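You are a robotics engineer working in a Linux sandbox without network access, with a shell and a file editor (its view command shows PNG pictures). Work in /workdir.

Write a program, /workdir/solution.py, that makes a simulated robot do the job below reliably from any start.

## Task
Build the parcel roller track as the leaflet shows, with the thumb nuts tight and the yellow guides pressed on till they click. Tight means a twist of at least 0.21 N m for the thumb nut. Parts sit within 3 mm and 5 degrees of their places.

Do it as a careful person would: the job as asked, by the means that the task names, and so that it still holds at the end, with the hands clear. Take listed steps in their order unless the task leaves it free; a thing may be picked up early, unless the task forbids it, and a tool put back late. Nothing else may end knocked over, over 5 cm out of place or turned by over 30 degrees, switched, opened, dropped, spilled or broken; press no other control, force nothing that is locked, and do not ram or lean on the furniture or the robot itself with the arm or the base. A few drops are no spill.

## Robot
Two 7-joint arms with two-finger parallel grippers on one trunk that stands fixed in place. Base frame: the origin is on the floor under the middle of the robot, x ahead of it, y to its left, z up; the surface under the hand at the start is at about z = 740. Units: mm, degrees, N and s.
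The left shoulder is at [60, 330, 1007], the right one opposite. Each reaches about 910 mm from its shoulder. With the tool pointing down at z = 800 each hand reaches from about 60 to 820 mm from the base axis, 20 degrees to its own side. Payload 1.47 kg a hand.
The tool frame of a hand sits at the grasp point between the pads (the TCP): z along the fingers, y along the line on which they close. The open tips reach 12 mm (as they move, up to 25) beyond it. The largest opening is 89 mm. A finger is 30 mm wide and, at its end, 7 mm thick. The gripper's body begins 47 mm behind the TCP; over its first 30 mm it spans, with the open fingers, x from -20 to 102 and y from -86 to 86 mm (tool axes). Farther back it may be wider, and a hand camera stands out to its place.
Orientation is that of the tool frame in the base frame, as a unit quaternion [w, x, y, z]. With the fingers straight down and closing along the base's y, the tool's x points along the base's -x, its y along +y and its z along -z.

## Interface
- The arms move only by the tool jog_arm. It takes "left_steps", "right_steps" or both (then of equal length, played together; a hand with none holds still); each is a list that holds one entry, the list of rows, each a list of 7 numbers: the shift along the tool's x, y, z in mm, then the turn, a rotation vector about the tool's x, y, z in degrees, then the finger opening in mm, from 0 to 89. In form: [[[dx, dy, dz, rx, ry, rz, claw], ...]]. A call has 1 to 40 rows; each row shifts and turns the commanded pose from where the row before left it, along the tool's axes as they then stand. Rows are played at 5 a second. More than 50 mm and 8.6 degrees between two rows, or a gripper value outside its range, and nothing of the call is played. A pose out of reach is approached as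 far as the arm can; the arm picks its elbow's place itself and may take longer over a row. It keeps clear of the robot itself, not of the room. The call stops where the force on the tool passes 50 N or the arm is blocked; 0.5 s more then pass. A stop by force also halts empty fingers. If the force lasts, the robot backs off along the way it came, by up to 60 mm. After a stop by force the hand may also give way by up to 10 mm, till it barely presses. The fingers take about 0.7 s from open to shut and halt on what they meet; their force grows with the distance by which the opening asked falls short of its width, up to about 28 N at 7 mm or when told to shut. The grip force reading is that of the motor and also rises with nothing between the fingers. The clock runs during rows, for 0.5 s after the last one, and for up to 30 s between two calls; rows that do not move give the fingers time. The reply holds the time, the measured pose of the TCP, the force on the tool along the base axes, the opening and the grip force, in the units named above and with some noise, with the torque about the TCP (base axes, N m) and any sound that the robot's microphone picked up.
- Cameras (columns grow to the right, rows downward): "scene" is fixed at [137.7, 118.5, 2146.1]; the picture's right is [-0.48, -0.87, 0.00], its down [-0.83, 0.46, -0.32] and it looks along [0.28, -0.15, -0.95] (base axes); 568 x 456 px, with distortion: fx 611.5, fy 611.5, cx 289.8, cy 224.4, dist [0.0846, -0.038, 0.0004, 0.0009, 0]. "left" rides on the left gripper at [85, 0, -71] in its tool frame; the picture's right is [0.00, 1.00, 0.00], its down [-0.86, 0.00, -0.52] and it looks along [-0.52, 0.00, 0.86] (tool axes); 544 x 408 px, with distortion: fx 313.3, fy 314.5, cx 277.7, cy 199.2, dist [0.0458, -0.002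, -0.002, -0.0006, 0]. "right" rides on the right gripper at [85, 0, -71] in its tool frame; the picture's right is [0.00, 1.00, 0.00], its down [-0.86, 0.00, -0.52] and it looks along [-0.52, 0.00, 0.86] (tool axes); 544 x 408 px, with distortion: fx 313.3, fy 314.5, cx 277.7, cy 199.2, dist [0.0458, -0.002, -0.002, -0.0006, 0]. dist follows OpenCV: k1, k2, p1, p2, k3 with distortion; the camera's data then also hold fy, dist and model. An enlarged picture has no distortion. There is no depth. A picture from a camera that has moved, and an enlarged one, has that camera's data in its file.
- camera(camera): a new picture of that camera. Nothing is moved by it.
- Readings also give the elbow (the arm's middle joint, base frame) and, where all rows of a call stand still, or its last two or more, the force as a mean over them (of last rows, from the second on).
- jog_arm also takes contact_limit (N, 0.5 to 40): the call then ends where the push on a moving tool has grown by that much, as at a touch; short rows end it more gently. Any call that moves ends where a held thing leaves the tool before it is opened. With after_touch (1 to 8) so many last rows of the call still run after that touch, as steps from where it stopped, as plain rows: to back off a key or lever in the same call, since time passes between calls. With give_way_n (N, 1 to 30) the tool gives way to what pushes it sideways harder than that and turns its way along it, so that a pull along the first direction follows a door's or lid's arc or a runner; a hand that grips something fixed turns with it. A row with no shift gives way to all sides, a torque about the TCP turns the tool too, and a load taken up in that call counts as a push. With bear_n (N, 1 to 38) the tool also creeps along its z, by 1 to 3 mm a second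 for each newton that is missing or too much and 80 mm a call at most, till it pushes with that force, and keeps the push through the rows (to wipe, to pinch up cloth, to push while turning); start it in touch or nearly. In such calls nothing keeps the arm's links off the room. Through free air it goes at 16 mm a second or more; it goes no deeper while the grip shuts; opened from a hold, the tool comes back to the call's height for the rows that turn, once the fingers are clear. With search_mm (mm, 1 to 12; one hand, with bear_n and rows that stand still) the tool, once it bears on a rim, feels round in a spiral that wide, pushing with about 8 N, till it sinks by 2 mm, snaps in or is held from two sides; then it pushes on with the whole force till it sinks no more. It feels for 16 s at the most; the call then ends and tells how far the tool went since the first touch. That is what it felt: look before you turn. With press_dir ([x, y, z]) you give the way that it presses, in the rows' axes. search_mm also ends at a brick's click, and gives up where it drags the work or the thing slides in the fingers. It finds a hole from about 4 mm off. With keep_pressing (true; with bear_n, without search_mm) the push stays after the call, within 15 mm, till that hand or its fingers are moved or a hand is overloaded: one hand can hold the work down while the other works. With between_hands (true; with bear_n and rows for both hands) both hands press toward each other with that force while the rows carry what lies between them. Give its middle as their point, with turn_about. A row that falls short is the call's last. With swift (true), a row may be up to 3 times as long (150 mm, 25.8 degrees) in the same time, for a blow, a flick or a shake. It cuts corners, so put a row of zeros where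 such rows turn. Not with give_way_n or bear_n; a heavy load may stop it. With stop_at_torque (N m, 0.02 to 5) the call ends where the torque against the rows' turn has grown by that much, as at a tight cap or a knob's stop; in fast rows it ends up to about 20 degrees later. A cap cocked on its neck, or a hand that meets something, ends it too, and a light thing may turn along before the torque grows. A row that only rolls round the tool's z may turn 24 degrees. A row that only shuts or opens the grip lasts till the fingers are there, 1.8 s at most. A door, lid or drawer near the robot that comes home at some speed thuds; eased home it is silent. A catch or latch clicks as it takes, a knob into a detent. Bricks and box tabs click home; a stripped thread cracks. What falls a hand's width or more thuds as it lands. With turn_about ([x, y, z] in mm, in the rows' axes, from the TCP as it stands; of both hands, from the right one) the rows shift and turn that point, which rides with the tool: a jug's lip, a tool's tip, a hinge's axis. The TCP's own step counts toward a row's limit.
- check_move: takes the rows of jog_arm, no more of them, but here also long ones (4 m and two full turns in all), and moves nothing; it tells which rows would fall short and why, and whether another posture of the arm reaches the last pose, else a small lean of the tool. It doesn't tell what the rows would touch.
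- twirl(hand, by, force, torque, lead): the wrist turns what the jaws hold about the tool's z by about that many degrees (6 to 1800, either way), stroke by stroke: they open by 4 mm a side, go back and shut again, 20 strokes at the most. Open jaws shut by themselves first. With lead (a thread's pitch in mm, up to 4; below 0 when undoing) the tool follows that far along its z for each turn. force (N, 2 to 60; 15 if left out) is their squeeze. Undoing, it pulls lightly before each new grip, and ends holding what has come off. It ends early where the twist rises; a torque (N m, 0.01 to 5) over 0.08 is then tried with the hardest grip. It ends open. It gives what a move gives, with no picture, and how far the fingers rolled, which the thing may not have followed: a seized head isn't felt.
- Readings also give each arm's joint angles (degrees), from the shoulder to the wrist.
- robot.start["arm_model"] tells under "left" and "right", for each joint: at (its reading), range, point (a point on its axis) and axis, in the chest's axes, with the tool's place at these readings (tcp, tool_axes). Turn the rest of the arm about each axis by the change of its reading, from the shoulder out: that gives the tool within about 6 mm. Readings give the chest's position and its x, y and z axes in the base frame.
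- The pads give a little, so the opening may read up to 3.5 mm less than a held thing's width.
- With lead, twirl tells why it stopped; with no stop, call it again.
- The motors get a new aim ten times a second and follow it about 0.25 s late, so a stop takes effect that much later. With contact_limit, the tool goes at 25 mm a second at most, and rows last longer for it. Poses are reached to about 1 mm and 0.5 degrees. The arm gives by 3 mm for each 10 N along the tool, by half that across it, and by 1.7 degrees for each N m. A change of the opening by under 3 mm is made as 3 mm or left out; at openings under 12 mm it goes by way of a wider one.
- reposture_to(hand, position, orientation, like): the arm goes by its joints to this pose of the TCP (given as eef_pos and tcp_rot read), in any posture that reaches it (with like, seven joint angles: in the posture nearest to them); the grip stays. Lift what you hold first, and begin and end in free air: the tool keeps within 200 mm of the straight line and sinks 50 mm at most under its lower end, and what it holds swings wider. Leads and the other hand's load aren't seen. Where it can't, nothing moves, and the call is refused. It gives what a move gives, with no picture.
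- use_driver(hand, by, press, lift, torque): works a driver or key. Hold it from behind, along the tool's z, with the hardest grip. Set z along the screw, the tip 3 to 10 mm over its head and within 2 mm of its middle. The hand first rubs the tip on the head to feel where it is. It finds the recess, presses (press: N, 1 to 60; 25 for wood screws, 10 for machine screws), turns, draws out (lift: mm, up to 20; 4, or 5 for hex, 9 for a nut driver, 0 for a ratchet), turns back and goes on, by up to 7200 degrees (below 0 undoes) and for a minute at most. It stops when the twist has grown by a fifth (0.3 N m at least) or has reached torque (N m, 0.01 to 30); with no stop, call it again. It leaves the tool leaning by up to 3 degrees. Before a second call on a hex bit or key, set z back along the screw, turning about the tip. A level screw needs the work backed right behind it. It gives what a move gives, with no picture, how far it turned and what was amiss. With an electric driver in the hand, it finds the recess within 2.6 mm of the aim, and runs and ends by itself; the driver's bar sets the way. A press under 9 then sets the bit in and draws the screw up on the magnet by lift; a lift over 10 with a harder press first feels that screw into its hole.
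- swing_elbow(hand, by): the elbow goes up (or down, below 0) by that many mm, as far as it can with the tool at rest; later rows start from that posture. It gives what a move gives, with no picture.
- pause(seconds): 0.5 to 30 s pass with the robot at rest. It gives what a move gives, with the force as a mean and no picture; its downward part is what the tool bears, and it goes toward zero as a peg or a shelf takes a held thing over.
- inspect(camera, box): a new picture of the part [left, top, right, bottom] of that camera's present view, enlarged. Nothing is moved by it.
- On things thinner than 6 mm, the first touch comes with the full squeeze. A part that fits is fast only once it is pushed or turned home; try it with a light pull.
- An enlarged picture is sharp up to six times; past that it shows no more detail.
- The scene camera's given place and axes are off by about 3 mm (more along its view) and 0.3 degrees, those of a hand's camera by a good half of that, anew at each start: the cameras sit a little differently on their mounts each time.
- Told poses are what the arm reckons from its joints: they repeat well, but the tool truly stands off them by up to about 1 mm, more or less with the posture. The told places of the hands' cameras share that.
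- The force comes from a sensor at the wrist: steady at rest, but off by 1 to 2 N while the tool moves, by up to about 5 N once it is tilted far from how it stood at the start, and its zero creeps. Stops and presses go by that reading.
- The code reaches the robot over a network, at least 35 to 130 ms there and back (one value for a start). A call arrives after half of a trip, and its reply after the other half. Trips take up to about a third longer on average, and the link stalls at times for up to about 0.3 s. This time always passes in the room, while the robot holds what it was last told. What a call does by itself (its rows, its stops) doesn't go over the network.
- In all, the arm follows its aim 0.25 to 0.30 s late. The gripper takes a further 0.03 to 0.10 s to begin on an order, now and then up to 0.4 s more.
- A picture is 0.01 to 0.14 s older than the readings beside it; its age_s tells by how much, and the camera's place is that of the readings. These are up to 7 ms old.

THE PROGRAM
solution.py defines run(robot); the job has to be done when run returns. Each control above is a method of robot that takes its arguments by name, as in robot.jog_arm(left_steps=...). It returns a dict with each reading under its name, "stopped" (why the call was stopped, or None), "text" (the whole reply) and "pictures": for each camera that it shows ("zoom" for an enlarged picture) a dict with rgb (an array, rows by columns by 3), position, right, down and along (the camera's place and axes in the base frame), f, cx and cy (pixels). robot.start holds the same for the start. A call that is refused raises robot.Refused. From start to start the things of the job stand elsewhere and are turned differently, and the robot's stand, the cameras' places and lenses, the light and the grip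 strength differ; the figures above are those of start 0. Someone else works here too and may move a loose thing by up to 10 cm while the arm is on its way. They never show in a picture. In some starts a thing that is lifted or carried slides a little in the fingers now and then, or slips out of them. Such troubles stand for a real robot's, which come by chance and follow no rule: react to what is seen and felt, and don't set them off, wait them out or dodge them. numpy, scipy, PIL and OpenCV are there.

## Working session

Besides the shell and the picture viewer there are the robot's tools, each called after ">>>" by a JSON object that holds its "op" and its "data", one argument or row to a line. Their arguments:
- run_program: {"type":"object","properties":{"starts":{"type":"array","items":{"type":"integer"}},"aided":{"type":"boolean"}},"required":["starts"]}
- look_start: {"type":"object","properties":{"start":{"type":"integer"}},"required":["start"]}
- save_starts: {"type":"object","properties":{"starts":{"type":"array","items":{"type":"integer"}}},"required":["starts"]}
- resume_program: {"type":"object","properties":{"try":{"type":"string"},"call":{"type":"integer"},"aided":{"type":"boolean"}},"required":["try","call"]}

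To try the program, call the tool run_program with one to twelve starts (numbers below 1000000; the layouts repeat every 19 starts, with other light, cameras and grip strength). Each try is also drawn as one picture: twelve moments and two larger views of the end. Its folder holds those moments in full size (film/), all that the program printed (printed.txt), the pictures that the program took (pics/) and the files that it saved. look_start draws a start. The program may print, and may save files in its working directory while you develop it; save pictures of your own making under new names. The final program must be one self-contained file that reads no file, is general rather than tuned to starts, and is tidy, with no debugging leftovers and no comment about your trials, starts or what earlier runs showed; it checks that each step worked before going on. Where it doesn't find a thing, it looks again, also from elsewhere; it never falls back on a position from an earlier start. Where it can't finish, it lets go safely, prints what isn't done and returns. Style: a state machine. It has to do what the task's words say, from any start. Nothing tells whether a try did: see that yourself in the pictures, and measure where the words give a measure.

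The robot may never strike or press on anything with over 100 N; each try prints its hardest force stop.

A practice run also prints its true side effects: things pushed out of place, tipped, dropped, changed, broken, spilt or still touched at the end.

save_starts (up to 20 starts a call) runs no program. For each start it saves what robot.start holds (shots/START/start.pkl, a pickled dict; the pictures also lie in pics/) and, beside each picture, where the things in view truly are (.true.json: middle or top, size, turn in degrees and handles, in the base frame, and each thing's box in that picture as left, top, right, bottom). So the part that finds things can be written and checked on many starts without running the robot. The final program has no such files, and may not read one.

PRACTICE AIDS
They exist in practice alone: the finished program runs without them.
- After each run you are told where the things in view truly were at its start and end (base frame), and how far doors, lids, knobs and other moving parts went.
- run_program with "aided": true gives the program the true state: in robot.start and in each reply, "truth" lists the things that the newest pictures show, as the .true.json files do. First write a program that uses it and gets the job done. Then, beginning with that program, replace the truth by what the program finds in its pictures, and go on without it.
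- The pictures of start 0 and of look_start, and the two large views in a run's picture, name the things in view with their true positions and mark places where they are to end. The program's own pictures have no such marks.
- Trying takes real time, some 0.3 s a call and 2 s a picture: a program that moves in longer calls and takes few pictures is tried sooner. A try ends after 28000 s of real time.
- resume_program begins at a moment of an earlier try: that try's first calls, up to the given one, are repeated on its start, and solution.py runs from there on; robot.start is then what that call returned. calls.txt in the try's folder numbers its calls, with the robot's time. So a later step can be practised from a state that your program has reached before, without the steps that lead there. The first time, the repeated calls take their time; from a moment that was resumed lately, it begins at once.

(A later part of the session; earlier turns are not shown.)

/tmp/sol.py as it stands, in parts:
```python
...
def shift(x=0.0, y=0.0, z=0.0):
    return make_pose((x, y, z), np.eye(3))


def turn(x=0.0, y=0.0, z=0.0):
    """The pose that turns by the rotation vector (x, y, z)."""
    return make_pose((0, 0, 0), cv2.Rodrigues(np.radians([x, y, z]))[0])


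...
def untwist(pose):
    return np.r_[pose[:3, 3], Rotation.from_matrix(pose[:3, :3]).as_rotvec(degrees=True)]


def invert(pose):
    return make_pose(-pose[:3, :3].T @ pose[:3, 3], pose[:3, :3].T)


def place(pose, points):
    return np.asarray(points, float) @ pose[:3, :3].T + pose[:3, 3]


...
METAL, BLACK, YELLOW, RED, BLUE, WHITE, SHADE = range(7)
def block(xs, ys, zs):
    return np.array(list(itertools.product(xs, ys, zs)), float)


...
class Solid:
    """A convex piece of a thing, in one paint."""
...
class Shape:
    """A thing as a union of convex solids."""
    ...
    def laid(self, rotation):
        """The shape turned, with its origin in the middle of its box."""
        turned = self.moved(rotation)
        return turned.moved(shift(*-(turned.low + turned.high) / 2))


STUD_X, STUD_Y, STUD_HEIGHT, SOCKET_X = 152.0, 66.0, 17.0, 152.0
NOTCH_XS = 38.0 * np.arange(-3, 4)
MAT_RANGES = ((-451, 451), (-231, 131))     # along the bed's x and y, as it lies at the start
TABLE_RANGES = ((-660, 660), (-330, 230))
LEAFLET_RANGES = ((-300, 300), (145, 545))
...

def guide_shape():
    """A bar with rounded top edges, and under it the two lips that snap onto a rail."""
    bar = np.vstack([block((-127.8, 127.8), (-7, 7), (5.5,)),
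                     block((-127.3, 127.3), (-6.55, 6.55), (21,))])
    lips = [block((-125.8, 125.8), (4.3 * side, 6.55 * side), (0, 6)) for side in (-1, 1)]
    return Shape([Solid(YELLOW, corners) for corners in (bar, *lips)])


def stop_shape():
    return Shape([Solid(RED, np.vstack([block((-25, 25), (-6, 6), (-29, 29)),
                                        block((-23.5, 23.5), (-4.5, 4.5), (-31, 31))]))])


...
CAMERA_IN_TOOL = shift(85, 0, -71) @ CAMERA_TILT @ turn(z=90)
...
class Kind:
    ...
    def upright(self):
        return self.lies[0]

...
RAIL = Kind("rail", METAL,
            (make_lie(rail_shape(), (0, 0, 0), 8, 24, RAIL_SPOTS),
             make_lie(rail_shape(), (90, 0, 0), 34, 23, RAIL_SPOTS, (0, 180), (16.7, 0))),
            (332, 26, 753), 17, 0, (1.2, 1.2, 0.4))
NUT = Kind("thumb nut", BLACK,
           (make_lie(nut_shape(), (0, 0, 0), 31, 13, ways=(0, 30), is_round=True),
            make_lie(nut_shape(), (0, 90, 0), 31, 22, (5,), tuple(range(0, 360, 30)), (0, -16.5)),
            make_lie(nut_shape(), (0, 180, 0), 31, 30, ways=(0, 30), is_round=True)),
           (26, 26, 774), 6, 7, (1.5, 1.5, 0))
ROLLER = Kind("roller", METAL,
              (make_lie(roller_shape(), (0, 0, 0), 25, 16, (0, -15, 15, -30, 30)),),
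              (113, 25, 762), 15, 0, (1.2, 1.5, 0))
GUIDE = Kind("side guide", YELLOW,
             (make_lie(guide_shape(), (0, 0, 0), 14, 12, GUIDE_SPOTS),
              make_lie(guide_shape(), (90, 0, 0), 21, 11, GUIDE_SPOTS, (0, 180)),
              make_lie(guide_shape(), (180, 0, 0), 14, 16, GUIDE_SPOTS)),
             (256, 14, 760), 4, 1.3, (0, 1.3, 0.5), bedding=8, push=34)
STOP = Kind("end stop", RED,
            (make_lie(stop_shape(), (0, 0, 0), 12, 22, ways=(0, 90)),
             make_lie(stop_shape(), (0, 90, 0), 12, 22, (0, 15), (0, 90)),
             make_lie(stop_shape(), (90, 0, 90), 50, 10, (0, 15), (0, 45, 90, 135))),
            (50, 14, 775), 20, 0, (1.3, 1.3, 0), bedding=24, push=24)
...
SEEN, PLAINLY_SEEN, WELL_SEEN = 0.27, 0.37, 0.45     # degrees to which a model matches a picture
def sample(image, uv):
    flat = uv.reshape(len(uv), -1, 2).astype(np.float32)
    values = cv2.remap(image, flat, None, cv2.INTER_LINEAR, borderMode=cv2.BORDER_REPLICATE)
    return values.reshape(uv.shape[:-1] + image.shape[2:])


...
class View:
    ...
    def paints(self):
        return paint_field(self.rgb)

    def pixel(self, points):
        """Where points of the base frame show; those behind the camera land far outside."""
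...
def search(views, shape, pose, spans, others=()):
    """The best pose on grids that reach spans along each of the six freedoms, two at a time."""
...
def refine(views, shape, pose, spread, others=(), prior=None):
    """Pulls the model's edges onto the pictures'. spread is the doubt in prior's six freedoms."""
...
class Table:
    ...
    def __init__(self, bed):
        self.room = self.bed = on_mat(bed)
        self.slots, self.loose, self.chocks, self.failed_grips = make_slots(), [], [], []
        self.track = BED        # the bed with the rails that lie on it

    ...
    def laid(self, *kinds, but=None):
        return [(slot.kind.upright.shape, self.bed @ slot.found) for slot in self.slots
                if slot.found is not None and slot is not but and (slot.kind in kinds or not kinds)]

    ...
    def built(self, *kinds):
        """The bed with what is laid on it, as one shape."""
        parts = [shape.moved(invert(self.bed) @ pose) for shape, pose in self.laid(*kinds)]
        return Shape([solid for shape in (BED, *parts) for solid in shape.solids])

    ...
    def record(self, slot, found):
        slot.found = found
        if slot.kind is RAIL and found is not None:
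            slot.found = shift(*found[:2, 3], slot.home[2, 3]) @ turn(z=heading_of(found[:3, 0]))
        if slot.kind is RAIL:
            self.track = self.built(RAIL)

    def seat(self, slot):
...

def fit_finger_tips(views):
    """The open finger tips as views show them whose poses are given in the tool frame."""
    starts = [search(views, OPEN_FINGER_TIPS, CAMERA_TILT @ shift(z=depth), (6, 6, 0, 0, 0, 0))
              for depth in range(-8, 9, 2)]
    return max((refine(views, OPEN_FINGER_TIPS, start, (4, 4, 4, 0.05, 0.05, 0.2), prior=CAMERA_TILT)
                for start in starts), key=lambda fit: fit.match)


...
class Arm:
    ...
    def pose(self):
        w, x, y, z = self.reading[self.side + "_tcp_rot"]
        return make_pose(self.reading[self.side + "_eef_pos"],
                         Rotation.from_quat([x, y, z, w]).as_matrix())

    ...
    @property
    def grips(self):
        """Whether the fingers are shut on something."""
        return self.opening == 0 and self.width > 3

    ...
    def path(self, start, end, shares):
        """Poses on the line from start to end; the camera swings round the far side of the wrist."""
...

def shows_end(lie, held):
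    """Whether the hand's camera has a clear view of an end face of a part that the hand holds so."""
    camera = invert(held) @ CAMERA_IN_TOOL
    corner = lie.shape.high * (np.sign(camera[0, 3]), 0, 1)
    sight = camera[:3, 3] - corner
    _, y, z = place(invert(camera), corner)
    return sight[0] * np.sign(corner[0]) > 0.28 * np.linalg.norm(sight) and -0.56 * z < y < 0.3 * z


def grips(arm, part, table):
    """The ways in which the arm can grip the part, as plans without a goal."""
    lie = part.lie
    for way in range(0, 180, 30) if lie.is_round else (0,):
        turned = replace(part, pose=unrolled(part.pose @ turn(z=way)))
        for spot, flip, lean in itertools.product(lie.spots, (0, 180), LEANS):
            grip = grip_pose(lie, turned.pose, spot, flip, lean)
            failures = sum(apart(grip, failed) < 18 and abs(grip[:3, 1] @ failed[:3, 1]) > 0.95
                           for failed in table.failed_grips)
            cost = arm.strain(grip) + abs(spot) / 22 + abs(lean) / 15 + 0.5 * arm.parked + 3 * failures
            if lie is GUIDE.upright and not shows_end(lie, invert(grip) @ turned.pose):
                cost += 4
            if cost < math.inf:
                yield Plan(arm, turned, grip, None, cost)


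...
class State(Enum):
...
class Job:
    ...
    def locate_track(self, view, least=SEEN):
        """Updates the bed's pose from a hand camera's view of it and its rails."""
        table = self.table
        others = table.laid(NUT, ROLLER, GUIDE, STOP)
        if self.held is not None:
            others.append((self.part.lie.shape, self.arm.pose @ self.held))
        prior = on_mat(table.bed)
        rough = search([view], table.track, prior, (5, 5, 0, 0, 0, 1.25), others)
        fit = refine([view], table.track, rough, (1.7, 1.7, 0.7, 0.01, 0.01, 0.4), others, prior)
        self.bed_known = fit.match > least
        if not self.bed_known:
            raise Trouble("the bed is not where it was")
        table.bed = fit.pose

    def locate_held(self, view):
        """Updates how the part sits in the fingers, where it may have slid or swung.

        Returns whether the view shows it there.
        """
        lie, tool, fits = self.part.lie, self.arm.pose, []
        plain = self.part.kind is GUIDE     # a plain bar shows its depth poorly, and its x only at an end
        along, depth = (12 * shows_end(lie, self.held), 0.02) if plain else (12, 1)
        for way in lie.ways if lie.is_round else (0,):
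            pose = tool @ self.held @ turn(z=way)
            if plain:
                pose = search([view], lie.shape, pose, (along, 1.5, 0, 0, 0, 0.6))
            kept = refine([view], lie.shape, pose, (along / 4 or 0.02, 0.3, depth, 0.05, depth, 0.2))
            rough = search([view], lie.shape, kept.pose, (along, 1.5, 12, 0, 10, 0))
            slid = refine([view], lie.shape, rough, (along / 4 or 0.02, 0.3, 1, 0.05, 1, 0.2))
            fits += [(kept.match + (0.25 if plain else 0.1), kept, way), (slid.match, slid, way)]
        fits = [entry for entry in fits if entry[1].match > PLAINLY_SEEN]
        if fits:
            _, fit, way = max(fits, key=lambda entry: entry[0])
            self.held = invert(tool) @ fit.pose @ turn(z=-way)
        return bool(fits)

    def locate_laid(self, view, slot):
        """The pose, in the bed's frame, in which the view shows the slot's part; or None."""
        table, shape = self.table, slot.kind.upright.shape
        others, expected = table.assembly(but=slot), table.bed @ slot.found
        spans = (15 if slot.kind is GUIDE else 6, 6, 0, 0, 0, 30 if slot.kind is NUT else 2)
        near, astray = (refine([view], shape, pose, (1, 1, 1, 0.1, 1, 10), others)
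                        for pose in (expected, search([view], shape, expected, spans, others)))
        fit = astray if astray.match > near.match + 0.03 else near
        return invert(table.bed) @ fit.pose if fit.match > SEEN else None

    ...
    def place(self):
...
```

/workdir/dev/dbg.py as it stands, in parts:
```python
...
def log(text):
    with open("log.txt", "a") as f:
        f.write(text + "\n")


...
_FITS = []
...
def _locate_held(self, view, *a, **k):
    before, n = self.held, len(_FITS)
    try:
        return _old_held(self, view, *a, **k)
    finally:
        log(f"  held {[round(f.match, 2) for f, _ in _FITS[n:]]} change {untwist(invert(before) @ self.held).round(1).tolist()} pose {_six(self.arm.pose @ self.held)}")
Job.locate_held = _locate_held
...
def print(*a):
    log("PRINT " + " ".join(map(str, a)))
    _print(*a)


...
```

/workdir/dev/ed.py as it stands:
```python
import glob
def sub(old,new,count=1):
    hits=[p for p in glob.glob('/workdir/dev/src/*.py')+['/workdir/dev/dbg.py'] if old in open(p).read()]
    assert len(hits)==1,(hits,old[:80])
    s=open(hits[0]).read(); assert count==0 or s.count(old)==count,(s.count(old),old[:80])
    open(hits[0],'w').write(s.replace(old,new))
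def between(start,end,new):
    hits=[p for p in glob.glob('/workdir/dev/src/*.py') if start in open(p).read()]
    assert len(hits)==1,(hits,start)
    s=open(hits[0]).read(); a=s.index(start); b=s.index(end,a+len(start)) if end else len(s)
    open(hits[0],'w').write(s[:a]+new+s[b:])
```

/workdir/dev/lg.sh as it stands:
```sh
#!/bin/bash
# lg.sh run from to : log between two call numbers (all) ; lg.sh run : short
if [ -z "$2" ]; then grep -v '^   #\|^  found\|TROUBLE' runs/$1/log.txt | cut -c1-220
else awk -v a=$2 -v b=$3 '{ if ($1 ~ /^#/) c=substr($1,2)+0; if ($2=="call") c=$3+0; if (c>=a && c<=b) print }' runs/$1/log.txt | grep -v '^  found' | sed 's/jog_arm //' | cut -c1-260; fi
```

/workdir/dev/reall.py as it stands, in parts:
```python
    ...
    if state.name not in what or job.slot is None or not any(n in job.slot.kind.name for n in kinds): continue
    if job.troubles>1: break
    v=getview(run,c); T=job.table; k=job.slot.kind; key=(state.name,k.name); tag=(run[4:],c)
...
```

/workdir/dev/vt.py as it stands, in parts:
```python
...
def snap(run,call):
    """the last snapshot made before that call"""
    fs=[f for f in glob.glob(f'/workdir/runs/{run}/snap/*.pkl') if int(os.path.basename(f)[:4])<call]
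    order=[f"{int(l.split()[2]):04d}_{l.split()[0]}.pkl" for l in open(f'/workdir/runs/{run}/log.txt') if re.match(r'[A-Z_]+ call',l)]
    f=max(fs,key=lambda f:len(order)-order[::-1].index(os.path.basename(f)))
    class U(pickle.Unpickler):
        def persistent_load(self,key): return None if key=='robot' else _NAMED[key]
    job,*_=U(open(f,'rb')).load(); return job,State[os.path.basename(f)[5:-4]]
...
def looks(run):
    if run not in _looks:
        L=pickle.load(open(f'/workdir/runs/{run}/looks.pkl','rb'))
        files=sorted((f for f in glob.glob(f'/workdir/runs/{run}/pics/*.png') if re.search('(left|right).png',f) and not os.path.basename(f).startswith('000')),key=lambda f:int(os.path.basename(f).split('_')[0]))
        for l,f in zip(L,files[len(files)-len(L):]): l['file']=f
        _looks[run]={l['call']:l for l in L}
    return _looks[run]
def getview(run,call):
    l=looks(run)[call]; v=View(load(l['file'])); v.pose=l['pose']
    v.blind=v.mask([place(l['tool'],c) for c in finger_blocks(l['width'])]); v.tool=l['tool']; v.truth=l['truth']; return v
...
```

View /workdir/view/a.png

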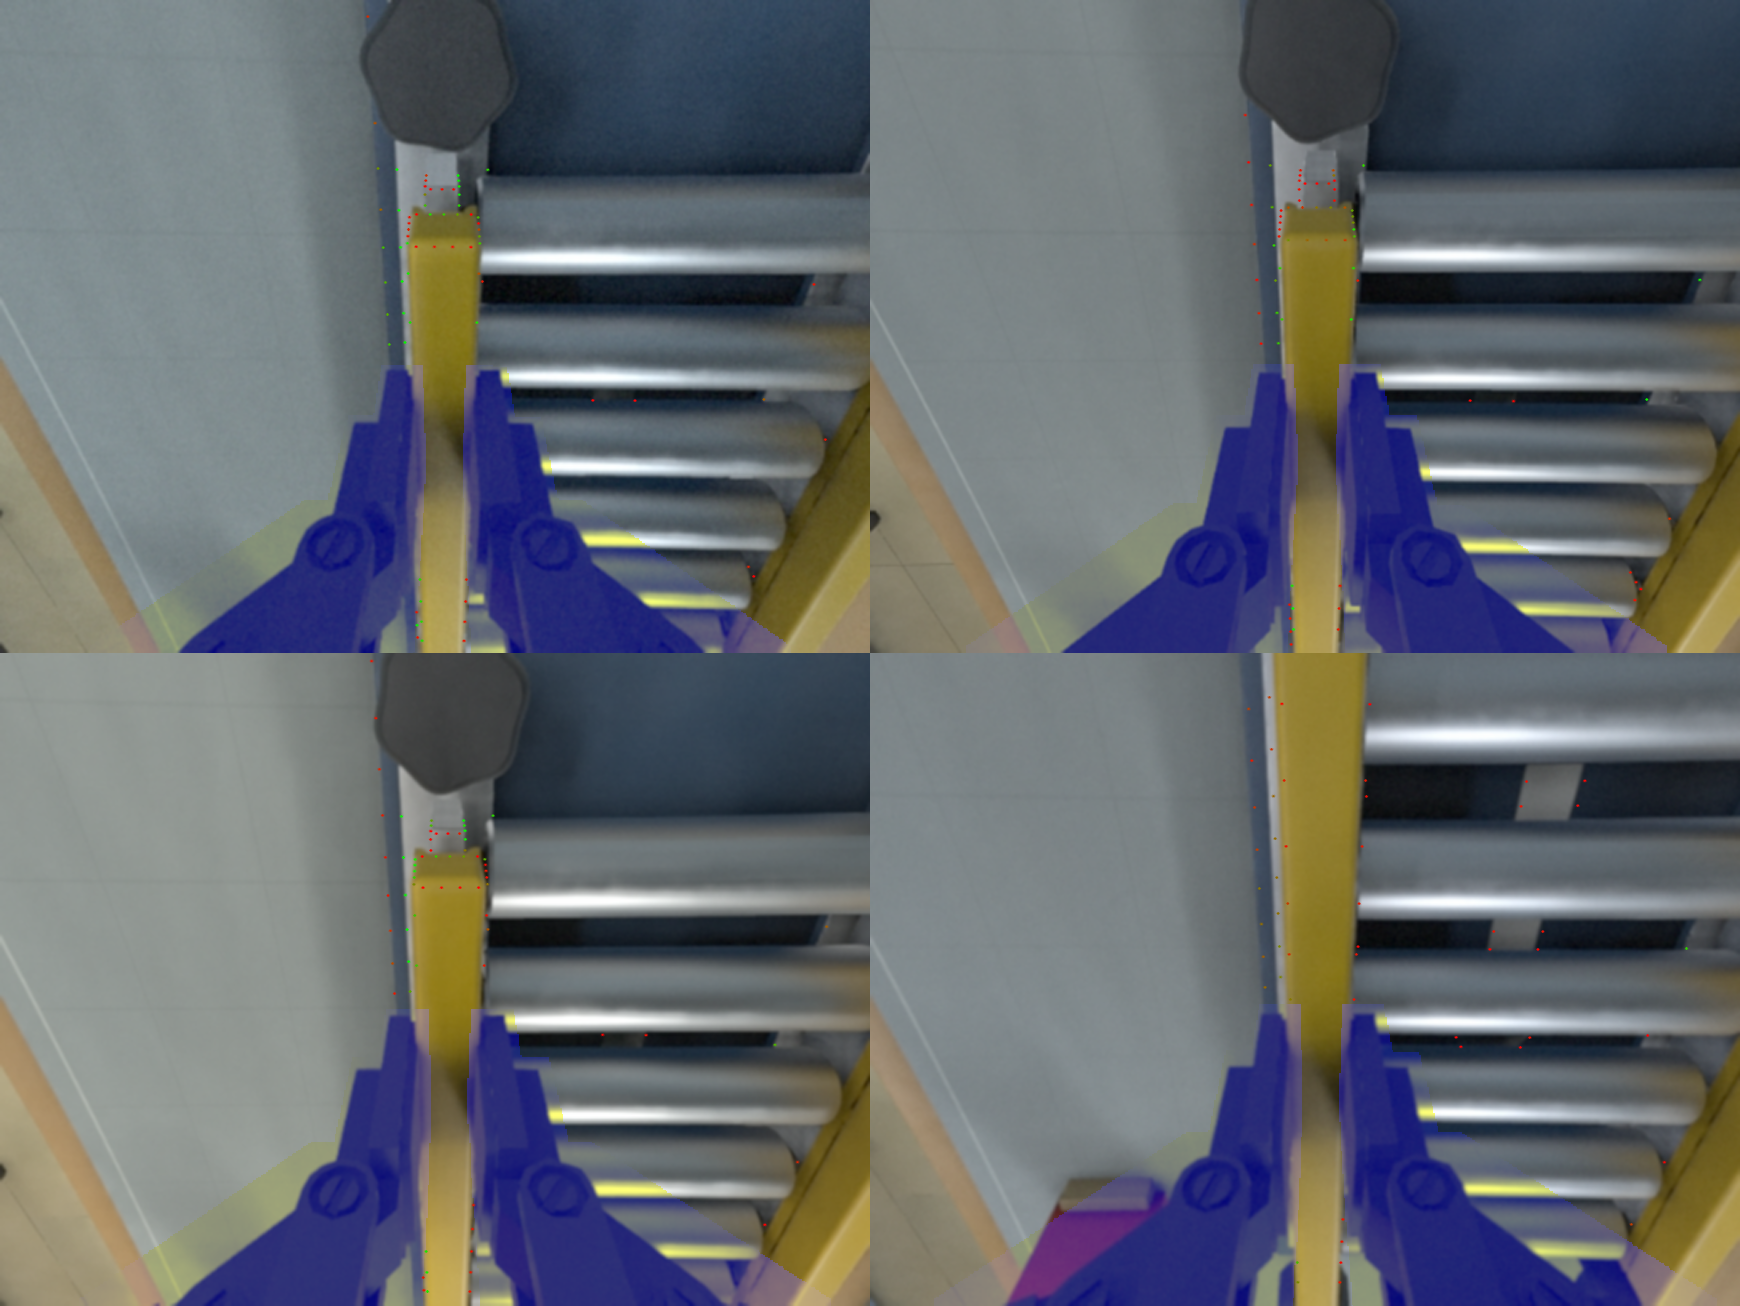

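```bash
cd /workdir; python - <<'E'
import sys; sys.path.insert(0,'dev')
from ed import *
sub('''def fit_finger_tips(views):''','''def guide_by_end(view, pose):
    """The pose of an upright guide, slid along to where the view shows its near end; or None."""
    shape, side = GUIDE.upright.shape, np.sign(place(invert(pose), view.pose[:3, 3])[0])
    slides = np.linspace(-14, 14, 141)
    under_bar = block(side * (shape.high[0] + slides), (0,), (shape.low[2] + LIP_HEIGHT,))
    yellow = sample(view.paints[..., YELLOW].copy(), view.pixel(place(pose, under_bar)))[:, None] > 0.5
    if not yellow.any() or yellow[-1].all():
        return None
    return pose @ shift(side * slides[yellow.ravel()].max())


def fit_finger_tips(views):''')
sub('''(-7, 7), (5.5,)),''','''(-7, 7), (LIP_HEIGHT,)),''')
sub('''NOTCH_XS = 38.0 * np.arange(-3, 4)
''','''NOTCH_XS = 38.0 * np.arange(-3, 4)
LIP_HEIGHT = 5.5
''')
sub('''        if slot.kind is RAIL:
            self.track = self.built(RAIL)
''','''        if slot.kind in (RAIL, ROLLER):
            self.track = self.built(RAIL, ROLLER)
''')
sub("others = table.laid(NUT, ROLLER, GUIDE, STOP)","others = table.laid(NUT, GUIDE, STOP)")
sub("# the bed with the rails that lie on it","# the bed with the rails and rollers that lie on it")
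E
cat > /tmp/g3.py <<'E'
import sys; sys.path.insert(0,'/workdir/dev')
from vt import *
import sol
F=[]; old=sol.refine
def rf(*a,**k):
    r=old(*a,**k); F.append(r); return r
sol.refine=rf
for run in sorted(os.listdir('runs')):
  if run<'022' or not os.path.exists(f'runs/{run}/looks.pkl'): continue
  for c in looks(run):
    job,state=snap(run,c)
    if job.slot is None or job.slot.kind is not GUIDE or state is not State.PLACE: continue
    v=getview(run,c); qq=Rotation.from_matrix(v.tool[:3,:3]).as_quat(); T=job.table
    job.arm.reading={**job.arm.reading,job.arm.side+'_eef_pos':v.tool[:3,3],job.arm.side+'_tcp_rot':[qq[3],*qq[:3]]}
    b=v.tool@job.held; ex=T.bed[:3,0]
    tr=min((t for t in v.truth if 'guide' in t['name']),key=lambda t:math.dist(t['centre'],b[:3,3]))
    ry=np.mean([t['centre'][1] for t in v.truth if 'roller' in t['name'] or 'rail' in t['name']] and [t['centre'][1] for t in v.truth if 'rail' in t['name']] or [np.nan])
    p=guide_by_end(v,b) if abs(invert(job.held)[0,3])>50 else None
    b0=T.bed; T.track=T.built(RAIL,ROLLER)
    try: job.locate_track(v)
    except Trouble: pass
    print(run,c,int(shows_end(GUIDE.upright,job.held)),f"grip {b[1,3]-tr['centre'][1]:5.1f} end {np.nan if p is None else p[1,3]-tr['centre'][1]:5.1f} | bed before {b0[1,3]-ry:5.1f} after {T.bed[1,3]-ry:5.1f} match {F[-1].match:.2f}/{F[-1].amount:.0f}",untwist(invert(b0)@T.bed)[[0,1,2,5]])
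E
python /tmp/g3.py
```

```text
022_start10 319 1 grip  -1.2 end  -0.6 | bed before  -0.5 after  -0.5 match 0.52/316 [-0.01 -1.51 -0.4  -0.04]
022_start10 348 0 grip   0.9 end  -0.7 | bed before  -0.5 after  -0.2 match 0.46/217 [-0.29 -0.88 -0.17 -0.18]
022_start11 308 0 grip   0.2 end   nan | bed before  -0.9 after  -0.5 match 0.58/320 [-0.47 -0.13 -1.42 -0.09]
022_start11 364 0 grip  -0.1 end  -1.1 | bed before  -0.1 after  -0.3 match 0.49/239 [ 0.15 -0.07 -0.75 -0.05]
022_start12 298 0 grip  -0.7 end   0.5 | bed before  -0.8 after  -0.7 match 0.60/317 [-0.11 -0.42 -0.22  0.03]
022_start12 327 0 grip  -1.3 end  -1.5 | bed before  -1.3 after  -0.7 match 0.49/253 [-0.56 -0.02  0.12 -0.15]
022_start13 302 1 grip  -0.9 end   0.3 | bed before  -0.1 after  -1.0 match 0.54/243 [0.85 1.73 0.61 0.23]
022_start13 333 0 grip   0.5 end  -1.3 | bed before  -0.2 after   0.5 match 0.48/253 [-0.74 -0.34  0.   -0.19]
022_start15 332 0 grip  -0.2 end  -0.6 | bed before  -1.3 after  -0.9 match 0.53/309 [-0.4   0.4  -0.29 -0.02]
022_start5 300 0 grip   2.0 end   2.0 | bed before   1.6 after   1.2 match 0.46/313 [ 0.42 -2.04  1.17  0.03]
022_start8 316 0 grip  -0.6 end   1.2 | bed before   0.2 after  -0.2 match 0.60/331 [ 0.42 -1.16 -1.03  0.05]
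022_start8 345 0 grip   1.0 end  -0.2 | bed before  -0.4 after   0.7 match 0.47/228 [-1.16  0.05  0.37 -0.12]
023_start15 434 1 grip  -0.9 end  -0.7 | bed before  -0.2 after  -1.4 match 0.47/305 [ 1.24  0.58  0.05 -0.09]
023_start15 465 0 grip   0.2 end   nan | bed before  -0.4 after  -0.0 match 0.45/206 [-0.43 -1.1   0.15  0.14]
023_start15 497 1 grip  -3.2 end  -2.6 | bed before  -0.0 after   0.2 match 0.42/216 [-0.28 -1.26  0.43 -0.17]
023_start15 528 1 grip  -3.2 end  -0.2 | bed before   0.0 after   0.2 match 0.45/199 [-0.17 -1.29  0.4  -0.17]
023_start15 548 1 grip  -0.5 end   0.3 | bed before   0.0 after  -0.8 match 0.43/249 [ 0.84 -0.1  -0.46  0.03]
023_start17 347 1 grip   0.2 end  -0.4 | bed before  -0.1 after  -1.4 match 0.57/294 [ 1.26 -0.32  0.11 -0.12]
023_start17 377 1 grip   0.2 end   0.4 | bed before  -0.7 after   0.1 match 0.50/203 [-0.87 -0.34 -0.02 -0.08]
023_start17 409 0 grip   0.1 end   nan | bed before  -0.4 after  -0.7 match 0.45/226 [ 0.36 -0.07  0.1  -0.03]
023_start19 354 1 grip   0.2 end   0.4 | bed before   1.2 after   0.4 match 0.55/256 [0.8  0.89 0.5  0.04]
023_start19 383 1 grip  -0.5 end  -1.1 | bed before   0.2 after   0.7 match 0.51/210 [-0.46  0.51  0.33 -0.13]
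023_start19 402 1 grip   0.1 end  -0.3 | bed before  -0.2 after  -0.2 match 0.51/198 [-0.04 -0.55  0.11 -0.17]
023_start19 421 1 grip   0.1 end  -0.9 | bed before  -0.2 after  -0.0 match 0.51/196 [-0.14 -0.48 -0.01 -0.09]
023_start19 440 1 grip  -0.7 end  -1.1 | bed before  -0.3 after  -0.0 match 0.51/201 [-0.29 -0.83  0.21 -0.25]
023_start19 459 1 grip  -0.3 end  -0.5 | bed before  -0.4 after  -0.1 match 0.51/208 [-0.26 -0.11 -0.   -0.05]
023_start19 478 1 grip   0.8 end  -1.0 | bed before  -0.4 after   0.2 match 0.50/205 [-0.54 -0.3   0.15 -0.11]
023_start19 498 0 grip  -0.4 end   nan | bed before  -0.4 after  -0.5 match 0.46/226 [ 0.15 -0.12 -0.36  0.12]
023_start20 390 0 grip  -0.9 end  -9.9 | bed before  -0.7 after  -0.6 match 0.47/199 [-0.1  -1.21 -0.36 -0.05]
023_start20 421 1 grip  -0.6 end  -2.2 | bed before  -0.7 after  -2.1 match 0.34/231 [ 1.46  0.01 -0.3   0.12]
023_start23 363 1 grip  -0.2 end  -0.0 | bed before   0.3 after  -1.8 match 0.48/302 [ 2.05  0.09 -0.27 -0.02]
023_start23 421 1 grip   0.3 end  -1.1 | bed before  -1.4 after  -0.2 match 0.49/184 [-1.13 -1.18  0.29  0.01]
023_start23 441 0 grip   0.7 end   nan | bed before  -1.4 after  -0.4 match 0.39/190 [-0.91 -1.32  0.73  0.06]
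023_start23 473 1 grip   0.3 end  -0.3 | bed before  -0.7 after  -0.1 match 0.49/202 [-0.56 -1.24  0.49 -0.05]
023_start23 493 1 grip  -0.7 end   0.7 | bed before  -0.7 after  -0.2 match 0.43/228 [-0.52  1.6   0.9  -0.1 ]
023_start5 340 1 grip   1.3 end   1.5 | bed before   0.7 after   0.4 match 0.52/321 [ 0.35 -1.44  1.58  0.12]
023_start5 369 1 grip   1.2 end   1.6 | bed before   0.8 after   2.5 match 0.46/210 [-1.65  0.96  0.08 -0.04]
023_start5 378 1 grip   0.5 end   1.1 | bed before   0.8 after   2.6 match 0.52/202 [-1.75  1.12  0.06 -0.09]
023_start5 401 1 grip   2.1 end   2.1 | bed before   1.6 after   2.4 match 0.51/209 [-0.84 -0.47 -0.08 -0.01]
023_start5 419 1 grip   1.2 end   2.0 | bed before   1.7 after   2.4 match 0.50/220 [-0.74 -0.01 -0.34 -0.03]
023_start5 438 1 grip   1.5 end   1.9 | bed before   1.8 after   2.4 match 0.48/223 [-0.62 -0.4  -0.09 -0.13]
023_start5 457 1 grip   0.9 end   1.9 | bed before   2.0 after   2.6 match 0.48/212 [-0.55 -0.49 -0.11 -0.08]
023_start5 474 1 grip   1.4 end   1.8 | bed before   1.5 after   2.5 match 0.48/212 [-0.99 -0.61 -0.04 -0.19]
```

```bash
cd /workdir; python - <<'E'
import sys; sys.path.insert(0,'dev')
from ed import *
between("def guide_shape():","def stop_shape():",'''def guide_shape():
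    """A bar, and under it the two lips that snap onto a rail."""
    bar = block((-127.3, 127.3), (-6.6, 6.6), (LIP_HEIGHT, 21))
    lips = [block((-125.8, 125.8), (4.3 * side, 6.55 * side), (0, 6)) for side in (-1, 1)]
    return Shape([Solid(YELLOW, corners) for corners in (bar, *lips)])


''')
between("def shows_end(lie, held):","def grips(","")
sub("if lie is GUIDE.upright and not shows_end(lie, invert(grip) @ turned.pose):","if lie is GUIDE.upright and not shows_guide_end(grip @ CAMERA_IN_TOOL, turned.pose):")
between("def guide_by_end(view, pose):","def fit_finger_tips(",'''def fit_held(view, lie, pose):
    """The pose of a part in the fingers, where it may have slid or swung; None if it is not seen."""
    spread, fits = (3, 0.3, 1, 0.05, 1, 0.2), []
    for way in lie.ways if lie.is_round else (0,):
        kept = refine([view], lie.shape, pose @ turn(z=way), spread)
        rough = search([view], lie.shape, kept.pose, (12, 1.5, 12, 0, 10, 0))
        slid = refine([view], lie.shape, rough, spread)
        fits += [(fit.match + bonus, fit.pose @ turn(z=-way))
                 for fit, bonus in ((kept, 0.1), (slid, 0.0)) if fit.match > PLAINLY_SEEN]
    return max(fits, key=lambda entry: entry[0])[1] if fits else None


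def shows_guide_end(camera, pose):
    """Whether a hand camera has a clear view of an end face of the upright guide at the pose."""
    eye = place(invert(pose), camera[:3, 3])
    corner = GUIDE.upright.shape.high * (np.sign(eye[0]), 0, 1)
    _, y, z = place(invert(camera) @ pose, corner)
    return abs(eye[0]) - abs(corner[0]) > 0.28 * math.dist(eye, corner) and -0.56 * z < y < 0.3 * z


def fit_held_guide(view, lie, pose):
    """Like fit_held for a plain bar, which shows a slide only by where its yellow ends."""
    shape = lie.shape
    if lie is GUIDE.upright and shows_guide_end(view.pose, pose):
        side, slides = np.sign(place(invert(pose), view.pose[:3, 3])[0]), np.linspace(-14, 14, 141)
        under_bar = block(side * (shape.high[0] + slides), (0,), (shape.low[2] + LIP_HEIGHT,))
        yellow = sample(view.paints[..., YELLOW].copy(), view.pixel(place(pose, under_bar))) > 0.5
        if yellow[-1] or not yellow.any():
            return None
        pose = pose @ shift(side * slides[yellow].max())
    rough = search([view], shape, pose, (0, 1.5, 0, 0, 0, 0.6))
    return refine([view], shape, rough, (0.02, 0.3, 0.02, 0.05, 0.02, 0.2)).pose


''')
between("    def locate_held(self, view):","    def locate_laid(",'''    def locate_held(self, view):
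        """Updates how the part sits in the fingers. Returns whether the view shows it there."""
        fit = fit_held_guide if self.part.kind is GUIDE else fit_held
        pose = fit(view, self.part.lie, self.arm.pose @ self.held)
        if pose is not None:
            self.held = invert(self.arm.pose) @ pose
        return pose is not None

''')
sub('''log(f"  held {[round(f.match, 2) for f, _ in _FITS[n:]]}''','''log(f"  held {[round(f.match, 2) for f, _ in _FITS[n:]] or [0]}''')
E
sed -i 's/    if job.troubles>1: break/    if job.troubles>7 or (job.troubles>1 and run<"023"): break/' dev/reall.py
R="022_start8 022_start10 023_start5 023_start15 023_start17 023_start19 023_start20 023_start23"; (time python dev/reall.py PLACE,CHECK roller,guide,stop $R) > /tmp/o1 2>&1 &
python dev/reall.py LOOK,APPROACH guide $R;  wait; cat /tmp/o1; dev/lg.sh 023_start15 33 40 | cut -c1-250;  dev/lg.sh 023_start23 100 109 | cut -c1-250
```

```text
APPROACH side guide n= 35 match [0.25 0.49 0.59] rms [1.17 0.64 1.36] mean [-0.3   0.06  0.8 ] worst ('start5', 451) [ 0.4 -4.1  0.7  5.9]
LOOK     side guide n= 35 match [0.46 0.54 0.71] rms [0.87 0.62 1.  ] mean [-0.11  0.02  0.71] worst ('start5', 430) [ 0.7 -1.4  0.6  2.2]
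CHECK    end stop   n=  7 match [0.45 0.5  0.6 ] rms [0.5  0.71 0.27] mean [-0.23 -0.25  0.04] worst ('start20', 468) [ 0.4 -1.  -0.9 -0.4]
CHECK    roller     n= 56 match [0.47 0.53 0.58] rms [0.44 0.5  0.49] mean [ 0.07 -0.07 -0.24] worst ('start15', 315) [ 0.6 -0.1 -1.2  0.1]
CHECK    side guide n= 24 match [0.6  0.7  0.76] rms [1.23 0.66 0.95] mean [-0.18  0.19  0.54] worst ('start5', 391) [ 0.8 -2.6  0.3  0.2]
PLACE    end stop   n=  8 match [0.52 0.56 0.61] rms [0.55 0.57 0.45] mean [ 0.37 -0.   -0.17] worst ('start5', 505) [ 0.7  0.9  1.  -0. ]
PLACE    roller     n= 59 match [0.45 0.51 0.58] rms [0.55 0.4  0.75] mean [ 0.2  -0.02  0.46] worst ('start20', 312) [ 0.6  0.5 -0.2  2.8]
PLACE    side guide n= 35 match [0.17 0.28 0.39] rms [1.33 1.77 4.67] mean [0.07 0.49 0.9 ] worst ('start15', 497) [ 0.2  2.2  9.6 27.1]
track    end stop   n=  8 match [0.25 0.27 0.28] rms [0.4  0.37 0.27] mean [-0.2   0.3   0.16] worst ('start19', 527) [ 0.3 -0.7  0.4  0.5]
track    roller     n= 59 match [0.38 0.45 0.57] rms [0.48 0.42 0.36] mean [-0.09 -0.02  0.05] worst ('start15', 402) [ 0.5 -1.4  0.5 -0.5]
track    side guide n= 35 match [0.09 0.15 0.22] rms [0.52 0.53 0.34] mean [ 0.19 -0.05 -0.02] worst ('start23', 363) [ 0.4  1.7 -0.2 -0.6]

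real	0m58.150s
user	1m0.865s
sys	0m1.539s
   #33 camera right
  track match 0.55/218 change [0.24, -0.52, 0.01, -0.0, -0.0, -0.2] bed [685.2, -169.6, 756.0, -0.0, -0.0, -90.0]
SURVEY call 33 t=43 cpu=3 slot 0 
CHOOSE call 33 t=43 cpu=10 slot 0 
LOOK call 33 t=43 cpu=10 slot 1 rail
  plan PLACE right cost 2.8 open 28 tool-in-part [-0.0, 0.0, 17.3, 180.0, 0.0, 0.0] grip [635.4, -404.7, 783.3, 180.0, 0.0, 0.1] goal [751.2, -169.5, 773.0, 0.0, 0.0, 90.0] slack 135,6
   #34 t=54.6 r n=15  p=[635.4, -386.5, 922.9] F=[0.2, 0.3, 0.0] T=[-0.04, 0.04, 0.0] w=88.7  
   #35 camera right
  closely rail lie 0 match 0.49/251 [635.0, -405.3, 766.0, -0.0, -0.0, 0.0] from [635.0, -405.3, 766.0, 0.0, -0.0, 0.0]
APPROACH call 35 t=55 cpu=12 slot 1 rail
  plan PLACE right cost 2.8 open 28 tool-in-part [0.0, -0.0, 17.3, 180.0, 0.0, 0.0] grip [635.0, -405.3, 783.3, 180.0, -0.0, 0.0] goal [751.2, -169.5, 773.0, 0.0, 0.0, 90.0] slack 136,6
   #36 t=60.0 r n=15  p=[635.2, -405.5, 846.9] F=[0.0, 0.2, 0.0] T=[-0.05, 0.0, 0.0] w=27.5  
   #37 camera right
  closely rail lie 0 match 0.50/432 [635.3, -404.6, 766.0, -0.0, 0.0, 0.1] from [635.5, -404.5, 766.0, -0.0, -0.0, 0.1]
GRIP call 37 t=60 cpu=12 slot 1 rail
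   #38 t=61.8 r n=3  p=[635.5, -404.3, 812.6] F=[0.1, 0.2, 0.0] T=[-0.03, 0.02, 0.0] w=27.5  
   #39 t=63.6 r n=8 {'contact_limit': 4.0} p=[635.6, -404.5, 800.2] F=[0.3, 0.1, 0.7] T=[-0.03, 0.0, -0.01] w=27.5 stopped in row 6 (right hand): the force on the tool changed by as much as was asked; the commanded pose now lies on the row's line, as
PRINT Trouble in GRIP: the fingers met something on their way to the rail
!! TROUBLE in GRIP
RECOVER call 39 t=64 cpu=12 slot 1 rail
   #40 t=64.8 r n=2  p=[635.5, -404.5, 800.2] F=[0.1, 0.2, 0.2] T=[-0.04, 0.02, 0.0] w=33.6  
   #100 t=246.8 r n=2  p=[700.8, -221.0, 812.2] F=[-0.1, 0.0, 0.2] T=[-0.01, -0.02, 0.0] w=42.2  
CHOOSE call 100 t=247 cpu=22 slot 3 thumb nut
LOOK call 100 t=247 cpu=22 slot 4 thumb nut
  plan PLACE right cost 0.2 open 51 tool-in-part [0.0, 0.0, 29.9, 180.0, 0.0, 0.0] grip [426.0, -71.3, 797.4, 180.0, 0.0, 33.2] goal [569.1, -221.7, 785.4, 0.0, -0.0, 30.1] slack 266,192
   #101 t=251.0 r n=17  p=[416.2, -77.9, 851.5] F=[-0.2, 0.2, -0.1] T=[-0.03, -0.03, 0.0] w=88.8  
   #102 camera right
  closely thumb nut lie 0 match 0.70/51 [426.1, -70.3, 767.5, 0.0, 0.0, -56.5] from [426.1, -70.3, 767.5, 0.0, -0.0, -56.6]
APPROACH call 102 t=251 cpu=24 slot 4 thumb nut
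  plan PLACE right cost 0.2 open 51 tool-in-part [0.0, -0.0, 29.9, 180.0, 0.0, 0.0] grip [426.1, -70.3, 797.4, 180.0, -0.0, 33.5] goal [569.1, -221.7, 785.4, 0.0, -0.0, 30.1] slack 266,192
   #103 t=253.8 r n=2  p=[426.6, -70.9, 850.8] F=[-0.2, -0.3, 0.0] T=[0.03, -0.04, -0.01] w=50.8  
   #104 camera right
  closely thumb nut lie 0 match 0.69/104 [426.0, -70.4, 767.5, 0.0, -0.0, -56.4] from [425.8, -70.5, 767.5, 0.0, -0.0, -56.5]
GRIP call 104 t=254 cpu=24 slot 4 thumb nut
   #105 t=255.2 r n=3  p=[425.9, -70.1, 816.1] F=[-0.3, -0.1, 0.2] T=[0.01, -0.05, 0.0] w=50.8  
   #106 t=256.7 r n=5 {'contact_limit': 4.0} p=[425.7, -70.5, 798.1] F=[-0.5, 0.0, 0.3] T=[0.01, -0.07, 0.0] w=50.8  
   #107 t=258.2 r n=2  p=[425.7, -70.5, 798.1] F=[-0.4, 0.1, 0.3] T=[-0.02, -0.06, 0.0] w=0.0  
   #108 t=259.6 r n=2  p=[425.7, -70.5, 798.1] F=[-0.3, -0.1, 0.2] T=[0.01, -0.04, 0.0] w=50.8  
PRINT Trouble in GRIP: the fingers shut to 0.0 mm on the thumb nut
!! TROUBLE in GRIP
RECOVER call 108 t=260 cpu=24 slot 4 thumb nut
   #109 t=260.8 r n=2  p=[425.7, -70.5, 798.1] F=[-0.4, 0.0, 0.2] T=[0.0, -0.05, 0.0] w=56.8  
```

```bash
cd /workdir; ls; ls dev dev/src; wc -l dev/src/*.py; cat dev/conf.json; cat dev/reall.py
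```

```text
__pycache__
dev
mont.py
pics
runs
shots
solution.py
start0
tr.py
view
dev:
a1.py
a2.py
a3.py
a4.py
a5.py
build.sh
c1.py
cam.py
conf.json
dbg.py
e1.py
e2.py
e3.py
e4.py
e5.py
ed.py
f1.py
lg.sh
lib0.py
lib1.py
m1.py
mm.py
reall.py
reheld.py
relook.py
src
sum.py
times.py
tp.py
vt.py

dev/src:
00_head.py
10_shapes.py
20_vision.py
25_table.py
30_survey.py
40_arm.py
50_plan.py
60_job.py
   84 dev/src/00_head.py
  277 dev/src/10_shapes.py
  252 dev/src/20_vision.py
  169 dev/src/25_table.py
  236 dev/src/30_survey.py
  254 dev/src/40_arm.py
  225 dev/src/50_plan.py
  516 dev/src/60_job.py
 2013 total
{"troubles": 9, "clock": 1900}
# every hand-camera look of the runs again, offline, against the truth; prints statistics
import sys,time,collections; sys.path.insert(0,'/workdir/dev')
from vt import *
import sol
F=[]; old=sol.refine
def rf(*a,**k):
    r=old(*a,**k); F.append(r); return r
sol.refine=rf
B=[]; ob=sol.best_fit
def bf(*a):
    r=ob(*a); B.append(r[1]); return r
sol.best_fit=bf
S=collections.defaultdict(list)
def truth(v,k,pose):
    tr=min((t for t in v.truth if NM[k.name]==t['name']),key=lambda t:math.dist(t['centre'],pose[:3,3]),default=None)
    return np.full(3,np.nan) if tr is None else (pose[:3,3]-tr['centre'])@levelled(pose)[:3,:3]
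what=sys.argv[1].split(','); kinds=sys.argv[2].split(',')
for run in sys.argv[3:]:
  q=None
  for c in looks(run):
    job,state=snap(run,c)
    if state.name not in what or job.slot is None or not any(n in job.slot.kind.name for n in kinds): continue
    if job.troubles>7 or (job.troubles>1 and run<"023"): break
    v=getview(run,c); T=job.table; k=job.slot.kind; key=(state.name,k.name); tag=(run[4:],c)
    qq=Rotation.from_matrix(v.tool[:3,:3]).as_quat()
    job.arm.reading={**job.arm.reading,job.arm.side+'_eef_pos':v.tool[:3,3],job.arm.side+'_tcp_rot':[qq[3],*qq[:3]]}
    if state is State.LOOK:
        p,f=fit_best(v,k,look_alikes(k,job.part.pose),T,True); q=sol.fit_closely([v],p,T); cu=v
        S[key].append((tag,B[-1].match,*truth(v,k,q.pose)))
    elif state is State.APPROACH and q is not None:
        shape=q.lie.shape; f=refine([v],shape,search([v],shape,q.pose,(5,5,0,0,0,2),T.assembly()),(3,*LEVEL_SPREAD[1:]),T.assembly())
        q=sol.fit_closely([cu,v],replace(q,pose=f.pose),T); S[key].append((tag,B[-1].match,*truth(v,k,q.pose)))
    elif state is State.PLACE:
        F.clear(); ok=job.locate_held(v); S[key].append((tag,max(f.match for f in F),*truth(v,k,v.tool@job.held)))
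        b=T.bed
        try: job.locate_track(v)
        except Trouble: pass
        S[('track',k.name)].append((tag,F[-1].match,*untwist(invert(b)@T.bed)[:3]))
    elif state is State.CHECK:
        try: job.locate_track(v)
        except Trouble: continue
        F.clear(); r=job.locate_laid(v,job.slot)
        S[key].append((tag,max(f.match for f in F),*(truth(v,k,T.bed@r) if r is not None else [np.nan]*3)))
for key in sorted(S):
    A=np.array([r[1:] for r in S[key]]); worst=np.nanargmax(np.nan_to_num(np.abs(A[:,1:]).max(1),nan=99))
    print(f'{key[0]:8s} {key[1]:10s} n={len(A):3d} match',np.percentile(A[:,0],[0,10,50]).round(2),'rms',np.sqrt(np.nanmean(A[:,1:]**2,0)).round(2),'mean',np.nanmean(A[:,1:],0).round(2),'worst',S[key][worst][0],A[worst].round(1))
    if os.environ.get('V'):
        for r in S[key]: print('    ',r[0],np.round(r[1:],2))
```

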